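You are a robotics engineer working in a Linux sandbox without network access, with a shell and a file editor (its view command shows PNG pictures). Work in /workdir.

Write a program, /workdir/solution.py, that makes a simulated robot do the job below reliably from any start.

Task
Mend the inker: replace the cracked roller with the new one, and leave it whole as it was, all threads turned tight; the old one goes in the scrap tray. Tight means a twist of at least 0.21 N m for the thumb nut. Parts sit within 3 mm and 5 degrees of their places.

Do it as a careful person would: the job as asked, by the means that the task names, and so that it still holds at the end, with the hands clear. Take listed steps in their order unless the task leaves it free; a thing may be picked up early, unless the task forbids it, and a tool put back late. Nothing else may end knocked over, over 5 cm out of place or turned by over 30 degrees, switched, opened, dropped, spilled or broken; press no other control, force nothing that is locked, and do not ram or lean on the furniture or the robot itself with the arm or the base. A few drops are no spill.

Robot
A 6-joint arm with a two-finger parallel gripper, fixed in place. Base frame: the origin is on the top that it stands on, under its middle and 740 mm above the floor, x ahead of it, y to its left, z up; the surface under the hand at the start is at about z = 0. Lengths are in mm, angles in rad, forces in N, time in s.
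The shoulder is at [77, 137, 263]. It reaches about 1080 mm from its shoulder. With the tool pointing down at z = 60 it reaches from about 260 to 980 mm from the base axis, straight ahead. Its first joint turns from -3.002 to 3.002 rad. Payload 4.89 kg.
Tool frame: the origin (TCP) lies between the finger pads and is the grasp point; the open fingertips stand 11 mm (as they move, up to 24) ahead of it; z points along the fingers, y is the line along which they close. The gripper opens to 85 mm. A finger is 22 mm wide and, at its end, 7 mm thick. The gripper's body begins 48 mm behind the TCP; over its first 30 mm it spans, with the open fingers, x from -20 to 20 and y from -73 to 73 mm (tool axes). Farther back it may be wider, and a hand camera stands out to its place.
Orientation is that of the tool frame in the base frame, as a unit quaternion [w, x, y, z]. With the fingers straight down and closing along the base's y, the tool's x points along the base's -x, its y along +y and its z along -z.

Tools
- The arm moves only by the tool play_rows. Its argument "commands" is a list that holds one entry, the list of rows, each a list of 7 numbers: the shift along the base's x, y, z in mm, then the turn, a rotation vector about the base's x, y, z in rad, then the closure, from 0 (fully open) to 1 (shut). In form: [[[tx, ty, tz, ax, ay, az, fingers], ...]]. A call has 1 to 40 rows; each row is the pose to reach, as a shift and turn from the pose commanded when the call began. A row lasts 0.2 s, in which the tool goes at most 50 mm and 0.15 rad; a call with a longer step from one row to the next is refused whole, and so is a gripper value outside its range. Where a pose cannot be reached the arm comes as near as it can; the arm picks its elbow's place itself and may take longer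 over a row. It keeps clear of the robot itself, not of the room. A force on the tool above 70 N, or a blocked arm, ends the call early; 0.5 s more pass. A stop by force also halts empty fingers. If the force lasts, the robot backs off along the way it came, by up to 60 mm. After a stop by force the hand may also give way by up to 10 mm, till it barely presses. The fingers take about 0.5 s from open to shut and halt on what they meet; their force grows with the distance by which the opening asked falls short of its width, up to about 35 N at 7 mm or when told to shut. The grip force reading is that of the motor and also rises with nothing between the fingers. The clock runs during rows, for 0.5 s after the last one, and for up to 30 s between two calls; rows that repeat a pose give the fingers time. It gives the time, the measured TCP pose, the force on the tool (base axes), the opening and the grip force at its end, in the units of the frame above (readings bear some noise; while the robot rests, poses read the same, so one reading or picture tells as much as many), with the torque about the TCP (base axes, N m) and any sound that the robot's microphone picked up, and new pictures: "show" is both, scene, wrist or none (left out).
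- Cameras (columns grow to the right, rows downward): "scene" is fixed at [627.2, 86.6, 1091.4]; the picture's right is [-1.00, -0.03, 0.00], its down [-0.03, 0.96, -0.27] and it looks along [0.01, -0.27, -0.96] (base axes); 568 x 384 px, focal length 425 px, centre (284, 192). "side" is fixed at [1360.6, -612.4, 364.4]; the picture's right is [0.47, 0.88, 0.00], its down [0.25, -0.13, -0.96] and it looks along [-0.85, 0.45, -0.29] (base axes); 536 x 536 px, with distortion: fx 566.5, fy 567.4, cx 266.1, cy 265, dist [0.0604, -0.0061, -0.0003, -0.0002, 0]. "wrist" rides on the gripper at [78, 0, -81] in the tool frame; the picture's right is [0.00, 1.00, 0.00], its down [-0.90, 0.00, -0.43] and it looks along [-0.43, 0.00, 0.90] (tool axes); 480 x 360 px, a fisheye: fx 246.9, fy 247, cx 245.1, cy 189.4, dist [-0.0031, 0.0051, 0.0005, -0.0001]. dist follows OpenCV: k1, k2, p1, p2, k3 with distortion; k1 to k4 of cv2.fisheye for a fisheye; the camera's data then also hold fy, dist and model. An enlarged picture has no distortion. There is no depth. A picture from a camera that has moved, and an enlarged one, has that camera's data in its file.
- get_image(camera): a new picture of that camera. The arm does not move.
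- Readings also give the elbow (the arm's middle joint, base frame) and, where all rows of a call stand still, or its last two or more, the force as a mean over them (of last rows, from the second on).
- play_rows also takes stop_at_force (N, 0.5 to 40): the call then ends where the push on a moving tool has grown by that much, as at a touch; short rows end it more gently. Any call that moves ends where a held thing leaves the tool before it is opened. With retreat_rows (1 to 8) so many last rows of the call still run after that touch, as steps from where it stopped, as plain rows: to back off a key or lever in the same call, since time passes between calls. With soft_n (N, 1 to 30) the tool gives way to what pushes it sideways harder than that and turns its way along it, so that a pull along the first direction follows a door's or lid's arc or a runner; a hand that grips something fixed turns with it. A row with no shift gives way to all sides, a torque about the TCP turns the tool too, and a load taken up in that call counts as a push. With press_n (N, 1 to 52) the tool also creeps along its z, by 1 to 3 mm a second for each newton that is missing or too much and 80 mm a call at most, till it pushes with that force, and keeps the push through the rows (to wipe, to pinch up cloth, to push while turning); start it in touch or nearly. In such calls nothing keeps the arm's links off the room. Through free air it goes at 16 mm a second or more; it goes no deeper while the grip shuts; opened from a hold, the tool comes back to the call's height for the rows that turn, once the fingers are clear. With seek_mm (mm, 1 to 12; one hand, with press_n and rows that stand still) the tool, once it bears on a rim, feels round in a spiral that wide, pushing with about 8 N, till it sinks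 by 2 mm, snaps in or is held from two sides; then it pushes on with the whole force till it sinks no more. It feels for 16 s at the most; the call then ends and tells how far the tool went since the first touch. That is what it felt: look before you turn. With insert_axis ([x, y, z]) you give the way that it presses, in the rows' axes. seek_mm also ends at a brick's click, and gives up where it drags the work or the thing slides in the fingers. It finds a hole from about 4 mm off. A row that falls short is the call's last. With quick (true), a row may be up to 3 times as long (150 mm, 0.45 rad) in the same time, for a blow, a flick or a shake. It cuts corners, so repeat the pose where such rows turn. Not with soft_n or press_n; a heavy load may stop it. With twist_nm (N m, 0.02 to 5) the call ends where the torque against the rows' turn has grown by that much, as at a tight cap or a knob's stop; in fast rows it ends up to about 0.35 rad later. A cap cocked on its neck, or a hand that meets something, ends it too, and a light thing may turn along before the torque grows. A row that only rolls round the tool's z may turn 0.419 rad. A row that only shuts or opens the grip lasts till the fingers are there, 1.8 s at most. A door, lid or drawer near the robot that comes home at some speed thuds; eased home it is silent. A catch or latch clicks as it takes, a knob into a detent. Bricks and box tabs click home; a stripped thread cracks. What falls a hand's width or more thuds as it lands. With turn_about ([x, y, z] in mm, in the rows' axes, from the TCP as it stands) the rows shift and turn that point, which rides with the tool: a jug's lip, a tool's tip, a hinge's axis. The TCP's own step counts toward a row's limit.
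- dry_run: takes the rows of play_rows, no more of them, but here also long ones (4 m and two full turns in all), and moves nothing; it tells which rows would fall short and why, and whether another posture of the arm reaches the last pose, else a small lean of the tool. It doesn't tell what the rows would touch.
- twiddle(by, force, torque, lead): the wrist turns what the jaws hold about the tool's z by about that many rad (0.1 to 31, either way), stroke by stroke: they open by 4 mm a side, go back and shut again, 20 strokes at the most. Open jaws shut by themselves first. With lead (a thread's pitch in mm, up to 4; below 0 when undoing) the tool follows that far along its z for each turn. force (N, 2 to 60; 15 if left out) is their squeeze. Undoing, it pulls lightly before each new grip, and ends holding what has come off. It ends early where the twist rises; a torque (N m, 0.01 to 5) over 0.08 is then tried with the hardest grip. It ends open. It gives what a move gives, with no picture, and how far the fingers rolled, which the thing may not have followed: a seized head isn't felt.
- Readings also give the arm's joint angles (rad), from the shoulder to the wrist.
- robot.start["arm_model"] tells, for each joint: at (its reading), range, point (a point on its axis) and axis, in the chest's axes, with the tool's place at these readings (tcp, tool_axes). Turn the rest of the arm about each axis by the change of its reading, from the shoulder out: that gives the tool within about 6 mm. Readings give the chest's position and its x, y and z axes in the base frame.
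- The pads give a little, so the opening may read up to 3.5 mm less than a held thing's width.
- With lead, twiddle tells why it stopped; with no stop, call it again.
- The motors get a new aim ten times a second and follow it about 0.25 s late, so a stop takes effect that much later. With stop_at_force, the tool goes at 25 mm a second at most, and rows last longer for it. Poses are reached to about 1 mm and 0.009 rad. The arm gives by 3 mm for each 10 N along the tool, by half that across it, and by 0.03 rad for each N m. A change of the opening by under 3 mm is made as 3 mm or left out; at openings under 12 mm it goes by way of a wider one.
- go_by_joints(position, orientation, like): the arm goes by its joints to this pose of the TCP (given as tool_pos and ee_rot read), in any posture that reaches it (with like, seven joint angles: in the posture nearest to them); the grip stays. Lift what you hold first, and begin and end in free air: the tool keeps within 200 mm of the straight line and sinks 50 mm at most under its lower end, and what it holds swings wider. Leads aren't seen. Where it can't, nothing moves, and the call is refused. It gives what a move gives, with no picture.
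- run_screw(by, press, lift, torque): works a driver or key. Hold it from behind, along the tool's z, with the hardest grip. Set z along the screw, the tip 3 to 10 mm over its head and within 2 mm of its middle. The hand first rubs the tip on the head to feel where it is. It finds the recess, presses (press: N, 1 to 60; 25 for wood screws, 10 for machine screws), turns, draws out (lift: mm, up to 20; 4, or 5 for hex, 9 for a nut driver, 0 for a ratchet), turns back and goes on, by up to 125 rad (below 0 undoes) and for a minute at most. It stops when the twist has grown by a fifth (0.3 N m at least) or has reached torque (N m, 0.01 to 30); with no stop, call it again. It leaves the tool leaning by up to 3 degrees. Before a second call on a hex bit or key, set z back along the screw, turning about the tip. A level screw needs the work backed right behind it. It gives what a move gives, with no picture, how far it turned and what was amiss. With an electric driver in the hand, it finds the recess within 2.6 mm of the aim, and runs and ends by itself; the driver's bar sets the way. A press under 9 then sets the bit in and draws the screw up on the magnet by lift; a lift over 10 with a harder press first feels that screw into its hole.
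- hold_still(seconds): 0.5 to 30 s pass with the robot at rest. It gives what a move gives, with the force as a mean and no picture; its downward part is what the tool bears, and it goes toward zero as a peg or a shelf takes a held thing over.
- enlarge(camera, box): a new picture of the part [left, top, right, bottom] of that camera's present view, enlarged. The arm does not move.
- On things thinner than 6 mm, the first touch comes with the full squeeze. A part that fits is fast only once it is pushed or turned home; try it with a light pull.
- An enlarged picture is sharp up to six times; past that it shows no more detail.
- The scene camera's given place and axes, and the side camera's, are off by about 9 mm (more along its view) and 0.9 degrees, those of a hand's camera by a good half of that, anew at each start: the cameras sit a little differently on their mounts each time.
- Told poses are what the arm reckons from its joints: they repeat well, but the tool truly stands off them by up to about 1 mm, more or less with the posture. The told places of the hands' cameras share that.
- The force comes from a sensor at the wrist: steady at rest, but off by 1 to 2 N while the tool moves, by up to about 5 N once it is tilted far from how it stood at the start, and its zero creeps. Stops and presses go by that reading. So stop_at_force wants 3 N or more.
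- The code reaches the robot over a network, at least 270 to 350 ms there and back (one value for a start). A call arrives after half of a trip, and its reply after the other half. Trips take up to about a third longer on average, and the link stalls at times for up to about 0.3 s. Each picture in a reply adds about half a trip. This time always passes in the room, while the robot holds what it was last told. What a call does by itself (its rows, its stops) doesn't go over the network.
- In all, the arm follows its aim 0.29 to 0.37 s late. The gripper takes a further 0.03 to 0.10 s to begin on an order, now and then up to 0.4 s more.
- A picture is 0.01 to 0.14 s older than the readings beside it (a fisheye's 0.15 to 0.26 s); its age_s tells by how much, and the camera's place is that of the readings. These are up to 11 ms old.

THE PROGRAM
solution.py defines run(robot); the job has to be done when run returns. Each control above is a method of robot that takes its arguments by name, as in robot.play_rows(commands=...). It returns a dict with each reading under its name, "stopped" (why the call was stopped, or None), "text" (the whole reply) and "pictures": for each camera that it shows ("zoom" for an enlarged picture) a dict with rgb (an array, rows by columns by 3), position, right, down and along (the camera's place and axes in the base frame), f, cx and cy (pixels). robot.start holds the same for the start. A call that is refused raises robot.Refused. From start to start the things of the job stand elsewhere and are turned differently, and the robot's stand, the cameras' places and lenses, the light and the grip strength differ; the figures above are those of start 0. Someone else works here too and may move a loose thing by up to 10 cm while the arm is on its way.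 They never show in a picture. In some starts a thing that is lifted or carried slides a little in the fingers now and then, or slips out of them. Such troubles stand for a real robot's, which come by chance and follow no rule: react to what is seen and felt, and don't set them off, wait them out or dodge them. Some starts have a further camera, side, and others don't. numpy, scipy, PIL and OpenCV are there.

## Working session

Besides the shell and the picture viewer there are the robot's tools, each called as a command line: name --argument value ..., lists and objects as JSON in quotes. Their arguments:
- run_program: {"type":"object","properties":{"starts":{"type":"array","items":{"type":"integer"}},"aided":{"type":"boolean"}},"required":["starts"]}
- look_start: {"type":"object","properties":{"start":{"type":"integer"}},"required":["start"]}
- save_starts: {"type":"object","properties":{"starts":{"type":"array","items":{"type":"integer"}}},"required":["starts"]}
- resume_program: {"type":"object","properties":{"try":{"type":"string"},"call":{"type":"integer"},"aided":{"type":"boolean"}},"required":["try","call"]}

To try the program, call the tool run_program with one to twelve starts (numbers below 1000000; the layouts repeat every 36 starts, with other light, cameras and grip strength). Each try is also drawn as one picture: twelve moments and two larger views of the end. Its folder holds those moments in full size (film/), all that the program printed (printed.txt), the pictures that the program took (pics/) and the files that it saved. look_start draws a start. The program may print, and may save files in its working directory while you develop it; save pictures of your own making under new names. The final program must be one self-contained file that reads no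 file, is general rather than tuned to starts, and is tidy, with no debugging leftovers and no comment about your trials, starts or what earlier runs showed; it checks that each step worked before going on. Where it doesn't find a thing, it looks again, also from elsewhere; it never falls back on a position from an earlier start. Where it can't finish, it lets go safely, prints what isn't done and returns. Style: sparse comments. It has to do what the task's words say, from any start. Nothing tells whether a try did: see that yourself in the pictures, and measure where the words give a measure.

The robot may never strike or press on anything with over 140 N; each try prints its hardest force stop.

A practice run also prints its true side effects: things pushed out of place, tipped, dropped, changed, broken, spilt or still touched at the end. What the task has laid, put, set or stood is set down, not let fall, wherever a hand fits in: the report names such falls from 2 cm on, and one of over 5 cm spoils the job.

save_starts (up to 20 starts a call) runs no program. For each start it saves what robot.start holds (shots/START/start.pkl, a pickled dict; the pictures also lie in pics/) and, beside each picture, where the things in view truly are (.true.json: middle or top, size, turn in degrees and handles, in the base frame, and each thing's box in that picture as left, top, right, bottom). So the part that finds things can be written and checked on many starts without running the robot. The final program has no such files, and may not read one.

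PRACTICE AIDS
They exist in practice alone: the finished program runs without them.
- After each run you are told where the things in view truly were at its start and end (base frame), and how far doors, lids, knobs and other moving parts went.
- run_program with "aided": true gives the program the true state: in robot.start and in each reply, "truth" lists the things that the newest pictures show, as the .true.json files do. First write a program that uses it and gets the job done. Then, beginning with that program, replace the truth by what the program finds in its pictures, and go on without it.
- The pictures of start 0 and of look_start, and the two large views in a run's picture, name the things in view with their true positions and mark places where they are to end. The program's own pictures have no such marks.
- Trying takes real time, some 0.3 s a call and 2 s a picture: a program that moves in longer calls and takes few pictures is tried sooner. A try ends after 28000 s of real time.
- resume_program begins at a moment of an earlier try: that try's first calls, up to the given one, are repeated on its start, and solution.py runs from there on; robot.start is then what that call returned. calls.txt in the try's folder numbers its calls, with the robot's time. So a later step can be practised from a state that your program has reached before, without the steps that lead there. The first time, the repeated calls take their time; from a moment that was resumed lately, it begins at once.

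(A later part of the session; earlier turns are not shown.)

```bash
cd /workdir && wc -l src/*.py && cat src/a_geom.py src/b_model.py src/c_view.py
```

```text
  148 src/a_geom.py
   80 src/b_model.py
  177 src/c_view.py
  186 src/d_search.py
  152 src/e_arm.py
  178 src/f_bench.py
  459 src/g_job.py
 1380 total
"""Replaces the inker's cracked roller: strip it, swap the roller, rebuild it, tighten the nuts."""
from functools import cached_property

import cv2
import numpy as np
from scipy import ndimage
from scipy.spatial.transform import Rotation

PI = np.pi
UP = np.array([0.0, 0.0, 1.0])
EYE3 = np.eye(3)


# ---------------------------------------------------------------- geometry

def wrap(a, period=2 * PI):
    return (a + period / 2) % period - period / 2


def unit(v):
    return v / (np.linalg.norm(v, axis=-1, keepdims=True) + 1e-12)


def frame(p=(0, 0, 0), turn=(0, 0, 0)):
    T = np.eye(4)
    T[:3, :3] = Rotation.from_rotvec(turn).as_matrix()
    T[:3, 3] = p
    return T


def frames(p, turn):
    T = np.tile(np.eye(4), (len(p), 1, 1))
    T[:, :3, :3] = Rotation.from_rotvec(turn).as_matrix()
    T[:, :3, 3] = p
    return T


def flat(x, y, z, yaw=0.0):
    return frame((x, y, z), (0, 0, yaw))


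def shifted(T, d):
    return frame(d) @ T


def inv(T):
    return np.linalg.inv(T)


def apply(T, P):
    return np.asarray(P, float) @ T[:3, :3].T + T[:3, 3]


def yaw_of(T):
    return np.arctan2(T[1, 0], T[0, 0])


def turn_between(A, B):
    """Rotation vector, in base axes, that takes frame A to frame B."""
    return Rotation.from_matrix(B[:3, :3] @ A[:3, :3].T).as_rotvec()


def grid(*axes):
    return np.stack(np.meshgrid(*axes, indexing="ij"), -1).reshape(-1, len(axes)).astype(float)


class Shape:
    """Boxes (middle, half sizes), rods (middle, axis, half length, radius) and bores along z."""

    def __init__(self, boxes=(), rods=(), bores=()):
        self.boxes = [(np.array(c, float), np.array(h, float)) for c, h in boxes]
        self.rods = [(np.array(c, float), a, h, r) for c, a, h, r in rods]
        self.bores = [(np.array(c, float), h, r) for c, h, r in bores]

    def hides(self, P, eye, grow=-0.25):
        """Which points the shape covers as seen from the eye; both in its own frame."""
        D = eye - P
        D = np.where(abs(D) < 1e-6, 1e-6, D)
        hidden = np.zeros(len(P), bool)
        for c, h in self.boxes:
            a, b = (c - h - grow - P) / D, (c + h + grow - P) / D
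            near, far = np.minimum(a, b).max(1), np.maximum(a, b).min(1)
            hidden |= np.maximum(near, 0) < np.minimum(far, 1)
        for c, k, h, r in self.rods:
            a, b = (c[k] - h - grow - P[:, k]) / D[:, k], (c[k] + h + grow - P[:, k]) / D[:, k]
            o, d = np.delete(P - c, k, 1), np.delete(D, k, 1)
            dd, od = (d * d).sum(1), (o * d).sum(1)
            root = np.sqrt(np.maximum(od ** 2 - dd * ((o * o).sum(1) - (r + grow) ** 2), 0))
            near = np.maximum((-od - root) / dd, np.minimum(a, b))
            far = np.minimum((-od + root) / dd, np.maximum(a, b))
            hidden |= np.maximum(near, 0) < np.minimum(far, 1)
        return hidden

    def outline(self, eye, step=3.0):
        """Points and tangents of the edges that show from the eye."""
        points, tangents = [], []

        def line(c, k, h):
            n = max(4, int(2 * h / step))
            points.append(c + np.outer(np.linspace(1.5 - h, h - 1.5, n), EYE3[k]))
            tangents.append(np.tile(EYE3[k], (n, 1)))

        def circle(c, k, r):
            a = np.linspace(0, 2 * PI, max(16, int(2 * PI * r / step)), endpoint=False)[:, None]
            u, v = EYE3[(k + 1) % 3], EYE3[(k + 2) % 3]
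            points.append(c + r * (np.cos(a) * u + np.sin(a) * v))
            tangents.append(np.cos(a) * v - np.sin(a) * u)

        for c, h in self.boxes:
            for k in np.flatnonzero(h > 5):
                i, j = (k + 1) % 3, (k + 2) % 3
                for si, sj in ((1, 1), (1, -1), (-1, 1), (-1, -1)):
                    e = c + si * h[i] * EYE3[i] + sj * h[j] * EYE3[j]
                    if si * (eye[i] - e[i]) > 0 or sj * (eye[j] - e[j]) > 0:
                        line(e, k, h[k])
        for c, k, h, r in self.rods:
            out = (eye - c) * (1 - EYE3[k])
            cos = r / max(np.linalg.norm(out), 1e-6)
            for s in (1, -1):
                circle(c + s * h * EYE3[k], k, r)
                if cos < 1 and h > 4:
                    side = s * np.sqrt(1 - cos ** 2) * np.cross(EYE3[k], unit(out))
                    line(c + r * (cos * unit(out) + side), k, h)
        for c, h, r in self.bores:
            circle(c + np.sign(eye[2] - c[2]) * h * UP, 2, r)
        P, D = np.concatenate(points), np.concatenate(tangents)
        shown = ~self.hides(P, eye, -0.05)
        return P[shown], D[shown]

    @cached_property
    def cloud(self):
        """Points all over the surface, at most 3 mm apart."""
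        def ticks(h):
            return np.linspace(-h, h, int(h / 1.5) + 2)

        points = []
        for c, h in self.boxes:
            P = grid(*map(ticks, h))
            points.append(c + P[(abs(P) > h - 1e-6).any(1)])
        for c, k, h, r in self.rods:
            a, s, q = grid(ticks(PI * r) / r, ticks(h), ticks(r / 2) + r / 2).T
            skin = (abs(s) > h - 1e-6) | (q > r - 1e-6)
            points.append(c + np.roll(np.column_stack([s, q * np.cos(a), q * np.sin(a)]), k, 1)[skin])
        return np.concatenate(points)

    def clearance(self, P):
        """The least distance from the boxes to any of the points; below zero inside."""
        return min((abs(P - c) - h).max(1).min() for c, h in self.boxes) if len(P) else 99.0


# ---------------------------------------------------------------- the things
# Inker frame: origin on the table under the rider, x toward the finger guard, y along the rollers.
# A long part has its length along its own x.

class Kind:
    """A sort of part: its shape and colour, and the half sizes of the body that the fingers take."""

    def __init__(self, form, colour, half, shape, grip_at=0.0):
        self.form, self.colour, self.shape, self.grip_at = form, colour, shape, grip_at
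        self.half = np.array(half, float)
        self.width = 2 * self.half[1]
        self.reach = shape.cloud[:, 0].max()


def roller(colour, radius):
    rods = [((0, 0, 0), 0, h, r) for h, r in ((78.5, radius), (87, 9), (109, 4.8))]
    return Kind("rod", colour, (80, radius, radius), Shape(rods=rods))


def bar(colour, half, holes, grip_at):
    bores = [((x, 0, 0), half[2], 3.9) for x in (holes, -holes)]
    return Kind("bar", colour, half, Shape([((0, 0, 0), half)], bores=bores), grip_at)


STUD_X, WALL_Y, WALL_TOP, STUD_TOP, PITCH = 66.0, 96.0, 74.0, 96.0, 1.0
CLEAR_Z = 118.0
TIGHT = 0.33
NUT = Kind("disc", "yellow", (13.7, 13.7, 6.5),
           Shape(rods=[((0, 0, 0), 2, 6.5, 13.7)], bores=[((0, 0, 0), 6.5, 3.4)]))
GUARD = bar("yellow", (110, 11, 3), WALL_Y, 0.0)
KEEPER = bar("steel", (78, 8, 4.5), STUD_X, -23.0)
RIDER, DAMPER = roller("copper", 15), roller("red", 19)
CRACKED, NEW = roller("slate", 19), roller("blue", 19)
TRAY = Kind("bar", "red", (135, 50, 15), Shape(
    [((0, 0, -13), (131, 46, 2))] + [((0, y, 0), (135, 2, 15)) for y in (48, -48)]
    + [((x, 0, 0), (2, 50, 15)) for x in (133, -133)]))
CRADLE = Kind("bar", "wood", (108, 60, 4), Shape(
    [((0, 0, 0), (108, 60, 4))] + [((x, 0, 19), (7, 60, 15)) for x in (96, -96)]))
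BODY = Shape(
    [((0, 0, 5), (80, 115, 5))] + [((0, s * 127, 2), (12, 12, 2)) for s in (1, -1)]
    + [((x, y, 42), (h, 7, 32)) for y in (WALL_Y, -WALL_Y)
       for x, h in ((56.5, 21.5), (14.5, 8.5), (-14.5, 8.5), (-56.5, 21.5))]
    + [((x, y, 10 + h), (6, 7, h)) for y in (WALL_Y, -WALL_Y) for x, h in ((29, 13.5), (0, 22.5), (-29, 13.5))],
    [((x, y, 74 + h), 2, h, 3) for y in (WALL_Y, -WALL_Y) for x, h in ((STUD_X, 11), (-STUD_X, 4))])
SEATS = {
    "first thumb nut": (NUT, flat(STUD_X, -WALL_Y, 95.5)),
    "second thumb nut": (NUT, flat(STUD_X, WALL_Y, 95.5)),
    "finger guard": (GUARD, flat(STUD_X, 0, 86, PI / 2)),
    "first keeper bar": (KEEPER, flat(0, -WALL_Y, 78.5)),
    "second keeper bar": (KEEPER, flat(0, WALL_Y, 78.5)),
    "copper rider": (RIDER, flat(0, 0, 60.3, PI / 2)),
    "cracked roller": (CRACKED, flat(29, 0, 42, PI / 2)),
    "damper roller": (DAMPER, flat(-29, 0, 42, PI / 2)),
}
INKER_PAINT = {
    "yellow": grid((59, 73), np.linspace(-104, 104, 9), (89,)),
    "copper": grid((-8, 8), np.linspace(-73, 73, 6), (71,)),
    "red": grid((-40, -32), np.linspace(-70, 70, 5), (58,)),
    "green": grid((-70,), np.linspace(-60, 60, 4), (10,)),
}


def tip_reach(gap):
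    """How far the fingertips stand ahead of the TCP at this opening."""
    return float(np.interp(gap, (0, 16, 28, 38, 50, 68, 85), (24.3, 24.5, 24.1, 23.0, 21.2, 17.0, 11.0)))


def hand_shape(gap, with_camera=True):
    tip, boxes = tip_reach(gap), []
    for s in (1, -1):
        for wide, thick, low, high in ((11, 7.5, 0, 19), (12.5, 15, 19, 41), (19, 35, 41, 62)):
            boxes.append(((0, s * (gap + thick) / 2, tip - (low + high) / 2), (wide, thick / 2, (high - low) / 2)))
        inner, outer = 0.3 * gap, 61 + 0.15 * gap
        boxes.append(((0, s * (inner + outer) / 2, tip - 87), (20, (outer - inner) / 2, 25)))
    boxes.append(((0, 0, -110), (33, 40, 44)))
    if with_camera:
        boxes.append(((72, 0, -100), (36, 28, 40)))
    return Shape(boxes)


# ---------------------------------------------------------------- pictures

def sample(image, uv):
    """Bilinear values of an image at pixel positions of any shape."""
    n = uv.size // 2
    m = np.zeros((-(-max(n, 1) // 1024) * 1024, 2), np.float32)
    m[:n] = np.clip(uv.reshape(-1, 2), -9, 9999)
    got = cv2.remap(image, m.reshape(-1, 1024, 2), None, cv2.INTER_LINEAR, borderMode=cv2.BORDER_REPLICATE)
    return got.reshape(len(m), -1)[:n].reshape(uv.shape[:-1] + image.shape[2:])


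# Hue and its tolerance in degrees, then the saturations between which the colour begins to count.
COLOURS = {"yellow": (49, 9, 0.25, 0.42), "wood": (34, 8, 0.25, 0.4), "copper": (25, 9, 0.25, 0.42),
           "red": (1, 11, 0.22, 0.38), "blue": (220, 13, 0.42, 0.56), "green": (145, 35, 0.07, 0.16),
           "slate": (218, 35, 0.05, 0.13)}


def ramp(x, low, high):
    return np.clip((x - low) / (high - low), 0, 1)


class View:
    """A picture with its camera. Mount corrects the camera's told pose; hand lists what blocks it."""

    def __init__(self, picture, mount=np.eye(4), hand=()):
        self.rgb = np.ascontiguousarray(picture["rgb"], dtype=np.uint8)
        axes = np.column_stack([picture["right"], picture["down"], picture["along"]])
        self.told = frame(picture["position"], Rotation.from_matrix(axes).as_rotvec())
        self.pose = self.told @ mount
        self.f = np.array([picture["f"], picture.get("fy") or picture["f"]], float)
        self.centre = np.array([picture["cx"], picture["cy"]], float) - 0.5
        self.model, self.dist = picture.get("model"), picture.get("dist")
        self.size = np.array(self.rgb.shape[1::-1])
        self.hand, self.maps = list(hand), {}
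        lab = cv2.cvtColor(self.rgb.astype(np.float32) / 255, cv2.COLOR_RGB2Lab)
        self.lab = cv2.GaussianBlur(lab, (0, 0), 0.6)

    @property
    def eye(self):
        return self.pose[:3, 3]

    @cached_property
    def hsv(self):
        """Hue, saturation and value, white-balanced on the picture's bright greys."""
        rgb = cv2.GaussianBlur(self.rgb.astype(np.float32) / 255, (0, 0), 0.7)
        value = rgb.max(2)
        grey = (rgb.min(2) > 0.78 * value) & (value > 0.6 * np.percentile(value, 95))
        if grey.mean() > 0.04:
            white = np.median(rgb[grey], axis=0)
            rgb *= white.mean() / white
        return cv2.cvtColor(rgb, cv2.COLOR_RGB2HSV)

    @cached_property
    def clear(self):
        """1 where the picture shows the room, 0 where it shows the hand or nothing."""
        uv = grid(np.arange(self.size[1]), np.arange(self.size[0]))[:, ::-1]
        mask = self.inside(uv).reshape(self.rgb.shape[:2]).astype(np.float32)
        for shape, T in self.hand:
            for c, h in shape.boxes:
                corners = self.project(apply(T, c + h * grid(*[(-1, 1)] * 3)))
                cv2.fillConvexPoly(mask, cv2.convexHull(np.clip(corners, -9000, 9000).astype(np.int32)), 0)
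        return mask

    def likeness(self, colour):
        if colour not in self.maps:
            h, s, v = cv2.split(self.hsv)
            if colour == "steel":
                like = ramp(s, 0.24, 0.14) * ramp(v, 0.15, 0.28)
            else:
                hue, spread, low, high = COLOURS[colour]
                like = ramp(abs(wrap(h - hue, 360)), 1.6 * spread, 0.8 * spread) * ramp(s, low, high)
                like *= ramp(v, 0.05, 0.12) * (ramp(s, 0.55, 0.42) if colour == "slate" else 1)
            self.maps[colour] = like.astype(np.float32)
        return self.maps[colour]

    def pixels(self, C):
        """Pixel positions of points given in the camera's frame."""
        if self.model == "fisheye":
            r = np.hypot(C[..., 0], C[..., 1]) + 1e-9
            t = np.arctan2(r, C[..., 2])
            k, t2 = self.dist, t * t
            xy = C[..., :2] * (t * (1 + t2 * (k[0] + t2 * (k[1] + t2 * (k[2] + t2 * k[3])))) / r)[..., None]
        else:
            xy = C[..., :2] / np.maximum(C[..., 2:], 1.0)
            if self.dist is not None:
                r2 = np.minimum((xy ** 2).sum(-1, keepdims=True), 1.5)
                xy = xy * (1 + r2 * (self.dist[0] + r2 * self.dist[1]))
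        return xy * self.f + self.centre

    def project(self, P):
        return self.pixels(apply(inv(self.pose), P))

    def inside(self, uv, margin=2):
        ok = ((uv >= margin) & (uv <= self.size - 1 - margin)).all(-1)
        if self.model == "fisheye":
            ok &= np.linalg.norm((uv - self.centre) / self.f, axis=-1) < 1.04
        return ok

    def hidden(self, P, blockers=()):
        hidden = np.zeros(len(P), bool)
        for shape, T in self.hand + list(blockers):
            back = inv(T)
            hidden |= shape.hides(apply(back, P), apply(back, self.eye))
        return hidden


def visible_outline(shape, T, view, blockers=(), step=3.0):
    P, D = shape.outline(apply(inv(T), view.eye), step)
    world = apply(T, P)
    ok = view.inside(view.project(world)) & ~view.hidden(world, blockers)
    return P[ok], D[ok]


def edges_near(view, uv, normal, reach):
    """Offsets along the normals, in pixels, of the four strongest edges in reach, and their strengths."""
    s = np.arange(-np.ceil(reach) - 2, np.ceil(reach) + 2.1, 0.5)
    along = normal[:, ::-1] * [1, -1]
    line = uv[:, None] + normal[:, None] * s[:, None]
    profile = sum(sample(view.lab, line + t * along[:, None]) for t in (-1.5, 0, 1.5)) / 3
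    g = np.linalg.norm(profile[:, 2:] - profile[:, :-2], axis=-1)
    g = ndimage.gaussian_filter1d(g, 0.8, axis=1)
    a, b, c = g[:, :-2], g[:, 1:-1], g[:, 2:]
    peaks = np.where((b > a) & (b >= c) & (b > 1.0) & (b > 0.2 * b.max(1, keepdims=True)), b, 0)
    offset = s[2:-2] + 0.25 * (a - c) / np.minimum(a - 2 * b + c, -1e-6)
    best = np.argsort(-peaks, axis=1)[:, :4]
    strength = np.take_along_axis(peaks, best, 1)
    return np.where(strength > 0, np.take_along_axis(offset, best, 1), 1e3), strength


def fit_edges(views, layout, sigma, reaches, blockers=()):
    """Fits the numbers x, with prior spread sigma, of layout(x) -> (shapes with poses, camera poses).

    Gives x and the share of the outline that lies on edges of the pictures.
    """
    sigma = np.asarray(sigma, float)
    x, share = np.zeros(len(sigma)), 0.0
    for reach in reaches:
        items, cameras = layout(x)
        sets = []
        for v, view in enumerate(views):
            view.pose = cameras[v]
            for i, (shape, T) in enumerate(items):
                P, D = visible_outline(shape, T, view, items[:i] + items[i + 1:] + list(blockers))
                if len(P) < 4:
                    continue
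                uv = view.project(apply(T, P))
                normal = unit(view.project(apply(T, P + 0.2 * D)) - uv)[:, ::-1] * [1, -1]
                scale = view.f[0] / np.median(np.linalg.norm(apply(T, P) - view.eye, axis=1))
                span = max(2.0, reach * scale)
                sets.append((v, i, P, uv, normal, np.full(len(P), span), *edges_near(view, uv, normal, span)))
        if not sets:
            return x, 0.0
        span, found, strength = (np.concatenate([s[k] for s in sets]) for k in (5, 6, 7))
        merit = np.sqrt(strength / (strength.max(1, keepdims=True) + 2))

        def moved(x):
            items, cameras = layout(x)
            backs = [inv(c) for c in cameras]
            return np.concatenate([((views[v].pixels(apply(backs[v] @ items[i][1], P)) - uv) * normal).sum(1)
                                   for v, i, P, uv, normal, *_ in sets])

        J = np.column_stack([moved(x + 0.01 * step) / 0.01 for step in np.diag(sigma)])
        d = np.zeros(len(x))
        for width in (0.7, 0.7, 0.5, 0.5, 0.35, 0.35, 0.3):
            miss = found - (J @ d)[:, None]
            weights = merit * np.exp(-0.5 * (miss / (width * span[:, None])) ** 2)
            pick = weights.argmax(1)[:, None]
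            miss, w = np.take_along_axis(miss, pick, 1)[:, 0], np.take_along_axis(weights, pick, 1)[:, 0]
            w = w / (0.5 * span) ** 2
            d += np.linalg.solve(J.T @ (J * w[:, None]) + np.eye(len(x)), J.T @ (w * miss) - x / sigma - d)
        x = x + d * sigma
        share = np.mean(abs(miss) < 0.5 * span)
    for view, camera in zip(views, layout(x)[1]):
        view.pose = camera
    return x, share
```

```bash
cd /workdir && cat src/d_search.py src/e_arm.py
```

```text
def anneal(score, poses, spread, rounds=6, keep=12):
    """Improves the best distinct poses by ever smaller random steps; gives (score, pose), best first.

    score(poses, coarseness) rates poses; spread holds the first steps along and about a pose's own axes.
    """
    random = np.random.default_rng(0)
    rated = np.concatenate([score(poses[i:i + 8000], 1.0) for i in range(0, len(poses), 8000)])
    order, best = np.argsort(-rated)[:4000], []
    while len(order) and len(best) < keep:
        T = poses[order[0]]
        best.append(T)
        apart = np.linalg.norm(poses[order, :3, 3] - T[:3, 3], axis=1) > 2 * max(spread[:3])
        turned = abs(poses[order, :3, 0] @ T[:3, 0]) < np.cos(3 * max(spread[3:]) + 0.01)
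        order = order[apart | turned]
    best = np.array(best)
    for size in np.geomspace(1, 0.15, rounds):
        steps = random.normal(size=(120, 6)) * spread * size
        steps[0] = 0
        tried = best[:, None] @ frames(steps[:, :3], steps[:, 3:])
        rated = score(tried.reshape(-1, 4, 4), size).reshape(len(best), -1)
        best = tried[np.arange(len(best)), rated.argmax(1)]
    return sorted(zip(rated.max(1), best), key=lambda pair: -pair[0])


def spot_inker(view):
    """The inker's rough pose from the colours of its parts, and how well they match."""
    def score(poses, _):
        total = 0
        for colour, P in INKER_PAINT.items():
            uv = view.project(P @ poses[:, :3, :3].transpose(0, 2, 1) + poses[:, None, :3, 3])
            like = (sample(view.likeness(colour), uv) * view.inside(uv)).mean(1)
            total = total + like * (0.1 if colour == "green" else 0.3)
        return total

    P = grid(np.arange(-1000, 1000, 7), np.arange(-1000, 1000, 7), (72,))
    uv = view.project(P)
    copper = cv2.dilate(view.likeness("copper"), np.ones((3, 3)))
    P = P[view.inside(uv) & (sample(copper, uv) > 0.5) & (np.hypot(P[:, 0], P[:, 1]) < 1000)]
    if not len(P):
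        return 0.0, None
    i, yaw = grid(np.arange(0, len(P), 1 + len(P) // 4000), np.arange(0, 2 * PI, 0.12)).T
    poses = frames(P[i.astype(int)] * [1, 1, 0], np.outer(yaw, UP))
    return anneal(score, poses, np.array([5, 5, 0, 0, 0, 0.05]))[0]


def dot(a, b):
    return (a * b).sum(-1, keepdims=True)


def silhouette(kind, poses, eye):
    """For each pose: points on the body's silhouette, their outward directions and their weights."""
    c, x, y, z = (poses[:, None, :3, k] for k in (3, 0, 1, 2))
    hx, hy, hz = kind.half
    ray = unit(eye - c)
    if kind.form == "disc":
        a = np.linspace(0, 2 * PI, 16, endpoint=False)[:, None]
        side = unit(np.cross(ray, (1, 0, 0)))
        out = np.cos(a) * side + np.sin(a) * np.cross(ray, side)
        return c + hx * unit(out - dot(out, z) * z) + hz * np.sign(dot(out, z)) * z, out, np.ones(16)

    def support(d):
        return hy * d if kind.form == "rod" else hy * np.sign(dot(d, y)) * y + hz * np.sign(dot(d, z)) * z

    side = unit(np.cross(x, ray))
    toward = np.cross(side, x)
    along, left = grid(np.linspace(5 - hx, hx - 5, 9), (1, -1)).T[:, :, None]
    flanks = c + along * x + left * support(side)
    end, off = grid((1, -1), (1, -1)).T[:, :, None]
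    ends = c + end * hx * x
    ray = unit(eye - ends)
    out = unit(end * (x - dot(x, ray) * ray))
    ends = ends + 0.7 * (off * dot(support(side), side) * side
                         + np.sign(dot(out, toward)) * dot(support(toward), toward) * toward)
    return np.hstack([flanks, ends]), np.hstack([left * side, out]), np.array([1.0] * 18 + [2.0] * 4)


def match(kind, views, poses, coarseness=0.15):
    """How well each pose fits the pictures, 0 to 1: the kind's colour inside, something else outside."""
    total, seen = 0.0, 0.0
    for view in views:
        P, out, weight = silhouette(kind, poses, view.eye)
        pixel = np.linalg.norm(P - view.eye, axis=-1, keepdims=True) / view.f[0]
        off = np.maximum(1 + 4 * coarseness, 1.4 * pixel)
        inner, outer = P - np.minimum(off, 0.8 * kind.half[1]) * out, P + off * out
        for c, h, r in kind.shape.bores:
            middle, x, z = (poses[:, None, :3, k] for k in (3, 0, 2))
            mouth = middle + c[0] * x + h * np.sign(dot(view.eye - middle, z)) * z
            inner = np.hstack([inner, mouth + (r + 4) * x, mouth - (r + 4) * x])
            outer, weight = np.hstack([outer, mouth, mouth]), np.append(weight, (2, 2))
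        inner, outer = view.project(inner), view.project(outer)
        step = np.linalg.norm(sample(view.lab, inner) - sample(view.lab, outer), axis=-1)
        edge, like = step / (step + 5), view.likeness(kind.colour)
        if kind.colour not in ("steel", "slate"):
            edge = 0.4 * edge + 0.6 * (1 - sample(like, outer))
        weight = weight / weight.sum() * sample(view.clear, inner) * sample(view.clear, outer)
        total, seen = total + (weight * edge * sample(like, inner)).sum(1), seen + weight.sum(1)
    return total / np.maximum(seen, 0.35 + 0.35 * len(views))


class Ground:
    """The height of known things over the table, for working out how a loose part would lie."""
    CELL, SPAN = 4.0, 1300.0

    def __init__(self, cloud):
        self.height = np.zeros((int(2 * self.SPAN / self.CELL) + 1,) * 2)
        np.maximum.at(self.height, self.cells(cloud), cloud[:, 2])

    def cells(self, P):
        ij = np.rint((np.clip(P[..., :2], -self.SPAN, self.SPAN) + self.SPAN) / self.CELL).astype(int)
        return ij[..., 0], ij[..., 1]

    def resting(self, kind, xy, yaw):
        s = np.linspace(-1, 1, 21) * (kind.reach - 2)
        thick = np.where(abs(s) <= kind.half[0], kind.half[2], 5.0)
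        axis = np.column_stack([np.cos(yaw), np.sin(yaw)])
        floor = self.height[self.cells(xy[:, None] + s[:, None] * axis[:, None])] + thick
        z, slope = floor.max(1), np.zeros(len(xy))
        for m in np.outer(np.geomspace(0.04, 0.8, 14), (1, -1)).ravel():
            lower = (floor - m * s).max(1)
            slope = np.where(lower < z - 0.2, m, slope)
            z = np.minimum(z, lower)
        tilt = frames(np.zeros((len(z), 3)), np.outer(-np.arctan(slope), EYE3[1]))
        return frames(np.column_stack([xy, z]), np.outer(yaw, UP)) @ tilt


def upright(kind, T, like):
    """The pose that looks the same as T, with its z and x nearest to those of like."""
    x, z = T[:3, 0], T[:3, 2]
    if kind.form == "disc":
        x = unit(like[:3, 0] - (like[:3, 0] @ z) * z)
    elif kind.form == "rod":
        z = unit(like[:3, 2] - (like[:3, 2] @ x) * x)
    x, z = x * np.copysign(1, x @ like[:3, 0]), z * np.copysign(1, z @ like[:3, 2])
    T = T.copy()
    T[:3, :3] = np.column_stack([x, np.cross(z, x), z])
    return T


def refine(kind, views, T, sigma, blockers=()):
    """Lays the part's edges on those of the pictures; gives the pose and the share that fits."""
    cameras = [view.pose for view in views]
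    x, share = fit_edges(views, lambda x: ([(kind.shape, T @ frame(x[:3], x[3:]))], cameras),
                         sigma, (3.5, 2, 1.2, 0.8), blockers)
    return T @ frame(x[:3], x[3:]), share


def search(kind, views, ground, middle, radius):
    """The best matches, as (score, pose), for a part that lies within radius of middle."""
    ticks = np.arange(-radius, radius + 1, 4.0 if kind.half[1] < 15 else 0.4 * kind.half[1])
    xy = grid(ticks, ticks)
    xy = xy[np.hypot(*xy.T) <= radius] + middle[:2]
    likely = np.zeros(len(xy), bool)
    for view in views:
        like = view.likeness(kind.colour) * view.clear
        if kind.colour == "steel":
            size = int(20 * view.f[0] / view.eye[2]) | 1
            relief = cv2.morphologyEx(cv2.GaussianBlur(view.lab[..., 0], (0, 0), 1), cv2.MORPH_GRADIENT,
                                      np.ones((size, size)))
            like = like * (relief > 6)
        for z in (0, 30, 60, 90):
            near = ndimage.maximum_filter(ground.height, int(kind.reach / 2))[ground.cells(xy)] >= z - 25
            uv = view.project(np.column_stack([xy, np.full(len(xy), z + kind.half[2])]))
            likely |= near & (sample(like, uv) > 0.5)
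    if not likely.any():
        return []
    i, yaw = grid(np.flatnonzero(likely), (0,) if kind.form == "disc" else np.arange(0, PI, 0.085)).T
    poses = ground.resting(kind, xy[i.astype(int)], yaw)
    free = float(len(views) > 1)
    turn = 4 / kind.half[0]
    spread = np.array([5, 3, 4 * free, (0.25 if kind.shape.bores else 0) * free, turn * free, turn])
    return anneal(lambda T, size: match(kind, views, T, size), poses, spread, rounds=9)


def bare_table(view):
    """Mask of the picture's largest smooth, pale region: the table top where nothing lies."""
    soft = cv2.GaussianBlur(view.lab, (0, 0), 1.2)
    slope = np.linalg.norm(np.hypot(*np.gradient(soft, axis=(0, 1))), axis=2)
    plain = (slope < 1.3) & (view.hsv[..., 1] < 0.16) & (view.clear > 0.5)
    plain &= soft[..., 0] > 0.6 * np.percentile(soft[..., 0], 85)
    labels, _ = ndimage.label(ndimage.binary_opening(plain, iterations=2))
    table = labels == 1 + np.bincount(labels.ravel(), minlength=2)[1:].argmax()
    holes, _ = ndimage.label(~table)
    stain = np.bincount(holes.ravel())[holes] < 90
    return (table | stain).astype(np.float32)


# ---------------------------------------------------------------- the arm

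class Lost(Exception):
    """The held part has left the fingers."""


class Stuck(Exception):
    """A step cannot be done."""


def closure(gap):
    return float(np.clip(1 - gap / 85, 0, 1))


def pointing_down(p, yaw):
    return flat(*p, yaw) @ frame(turn=(PI, 0, 0))


class Arm:
    WRIST_END = 2.9

    def __init__(self, robot):
        self.robot, self.closure, self.holding = robot, 0.0, None
        self.read(robot.start)
        model = robot.start["arm_model"]
        self.base = np.add(robot.start["chest position"], model["point"][0])[:2]
        self.offset = np.subtract(model["tcp"], model["point"][0]) @ model["axis"][1]
        self.lens = View(robot.start["pictures"]["wrist"])
        self.camera = inv(self.pose) @ self.lens.told
        self.sightings, self.mount = [self.camera], np.eye(4)

    def read(self, reply):
        w, x, y, z = reply["ee_rot"]
        self.pose = frame(reply["tool_pos"], Rotation.from_quat([x, y, z, w]).as_rotvec())
        self.force = np.array(reply.get("mean force", reply["ft_force"]), float)
        self.twist, self.gap = reply["ft_torque"][2], reply["finger_gap"]
        self.joints, self.stopped = reply["joint angles"], reply["stopped"]

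    def swing(self, T):
        """The first joint's angle for this tool pose."""
        d = apply(T, (0, 0, -242))[:2] - self.base
        return np.arctan2(d[1], d[0]) - np.arcsin(np.clip(self.offset / np.hypot(*d), -1, 1))

    def wrist(self, T):
        """The last joint's angle for this tool pose."""
        return wrap(self.swing(T) + PI - yaw_of(T))

    def yaw_for(self, p, wrist):
        return self.swing(pointing_down(p, 0)) + PI - wrist

    def row(self, start, T):
        return [*(T[:3, 3] - start[:3, 3]), *turn_between(start, T), self.closure]

    def play(self, rows, **options):
        """Runs the rows; tells whether something stopped them."""
        self.read(self.robot.play_rows(commands=[np.round(rows, 5).tolist()], **options))
        if self.holding and (self.gap < self.holding - 5 or "left the tool" in (self.stopped or "")):
            self.holding = None
            raise Lost()
        return bool(self.stopped)

    def path(self, targets, pace):
        """Poses a row apart through the targets, turning the way round that the wrist allows."""
        poses, A = [], self.pose
        for B in targets:
            yaw = wrap(self.swing(B) - self.swing(A)) - self.wrist(B) + self.wrist(A)
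            tilt, shift = turn_between(A, flat(0, 0, 0, -yaw) @ B), B[:3, 3] - A[:3, 3]
            n = int(np.ceil(max(np.linalg.norm(shift) / pace, (abs(yaw) + np.linalg.norm(tilt)) / 0.14, 1e-6)))
            for s in np.arange(1, n + 1) / n:
                T = flat(0, 0, 0, s * yaw) @ frame(turn=s * tilt) @ A
                T[:3, 3] = A[:3, 3] + s * shift
                poses.append(T)
            A = B
        return poses

    def move(self, *targets, gap=None, pace=42.0, rest=0, **options):
        if gap is not None:
            self.closure = closure(gap)
        poses = self.path(targets, pace)
        poses += poses[-1:] * rest
        start, rows = self.pose, []
        for i, T in enumerate(poses):
            rows.append(self.row(start, T))
            if i == len(poses) - 1 or len(rows) == 40 or np.linalg.norm(rows[-1][3:6]) > 2.9:
                if self.play(rows, **options):
                    return True
                start, rows = T, []
        return False

    def way(self, T, height):
        """Up to that height, across, and down to T."""
        return [shifted(P, UP * max(0.0, height - P[2, 3])) for P in (self.pose, T)] + [T]

    def travel(self, T, height=CLEAR_Z + 25, **options):
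        if self.move(*self.way(T, height), **options):
            raise Stuck("the arm was stopped on its way: " + self.stopped)

    def feel(self, T, pace=4.0, force=5.0, **options):
        """Moves toward T till something is touched; gives how far short it ended."""
        for _ in range(3):
            before = self.pose[:3, 3]
            touched = self.move(T, pace=pace, stop_at_force=force, **options)
            short = np.linalg.norm(T[:3, 3] - self.pose[:3, 3]) if touched else 0.0
            if short < 4 or np.linalg.norm(self.pose[:3, 3] - before) < 1.5:
                break
            pace = min(pace, 2.0)
        return short

    def line_up(self, T, within=0.25):
        """Works off what a move has left, on those axes only that are still out."""
        for _ in range(10):
            error = np.array(self.row(self.pose, T)[:6])
            out = abs(error) > (within, within, 0.7, 0.008, 0.008, within / 100)
            if not out.any():
                return
            self.play([[*np.where(out, 0.7 * error, 0), self.closure]])

    def roll_rows(self, angle, step=0.41, rise=0.0):
        """Rows that turn the upright tool about the vertical."""
        n = int(abs(angle) / step) + 1
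        return [[0, 0, rise, 0, 0, angle * i / n, self.closure] for i in range(1, n + 1)]

    def fingers(self, gap):
        self.closure = closure(gap)
        self.play([[0] * 6 + [self.closure]] * 2)

    def reaches(self, *targets):
        poses = self.path(targets, 40)
        rows = [self.row(self.pose, T) for T in poses[::-1][::1 + len(poses) // 40][::-1]]
        return "fall short" not in self.robot.dry_run(commands=[np.round(rows, 5).tolist()])["text"]

    def look(self, around=None, margin=12):
        """A wrist picture, enlarged on the given points if there are any."""
        if around is None:
            picture = self.robot.get_image(camera="wrist")["pictures"]["wrist"]
        else:
            uv = self.lens.pixels(apply(inv(self.pose @ self.camera @ self.mount), around))
            limit = np.array([(45, 0), self.lens.size - (45, 15)])
            low = np.clip(uv.min(0) - margin, limit[0], limit[1] - 70)
            high = np.clip(uv.max(0) + margin, low + 70, limit[1])
            box = [int(v) for v in (*low, *high)]
            picture = self.robot.enlarge(camera="wrist", box=box)["pictures"]["zoom"]
        view = View(picture, self.mount)
        if len(self.sightings) < 8:
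            self.sightings.append(inv(self.pose) @ view.told)
            turn = Rotation.from_matrix([T[:3, :3] for T in self.sightings]).mean().as_rotvec()
            self.camera = frame(np.mean(self.sightings, axis=0)[:3, 3], turn)
        self.pose = view.told @ inv(self.camera)
        view.hand = [(hand_shape(self.gap, with_camera=False), self.pose)]
        return view
```

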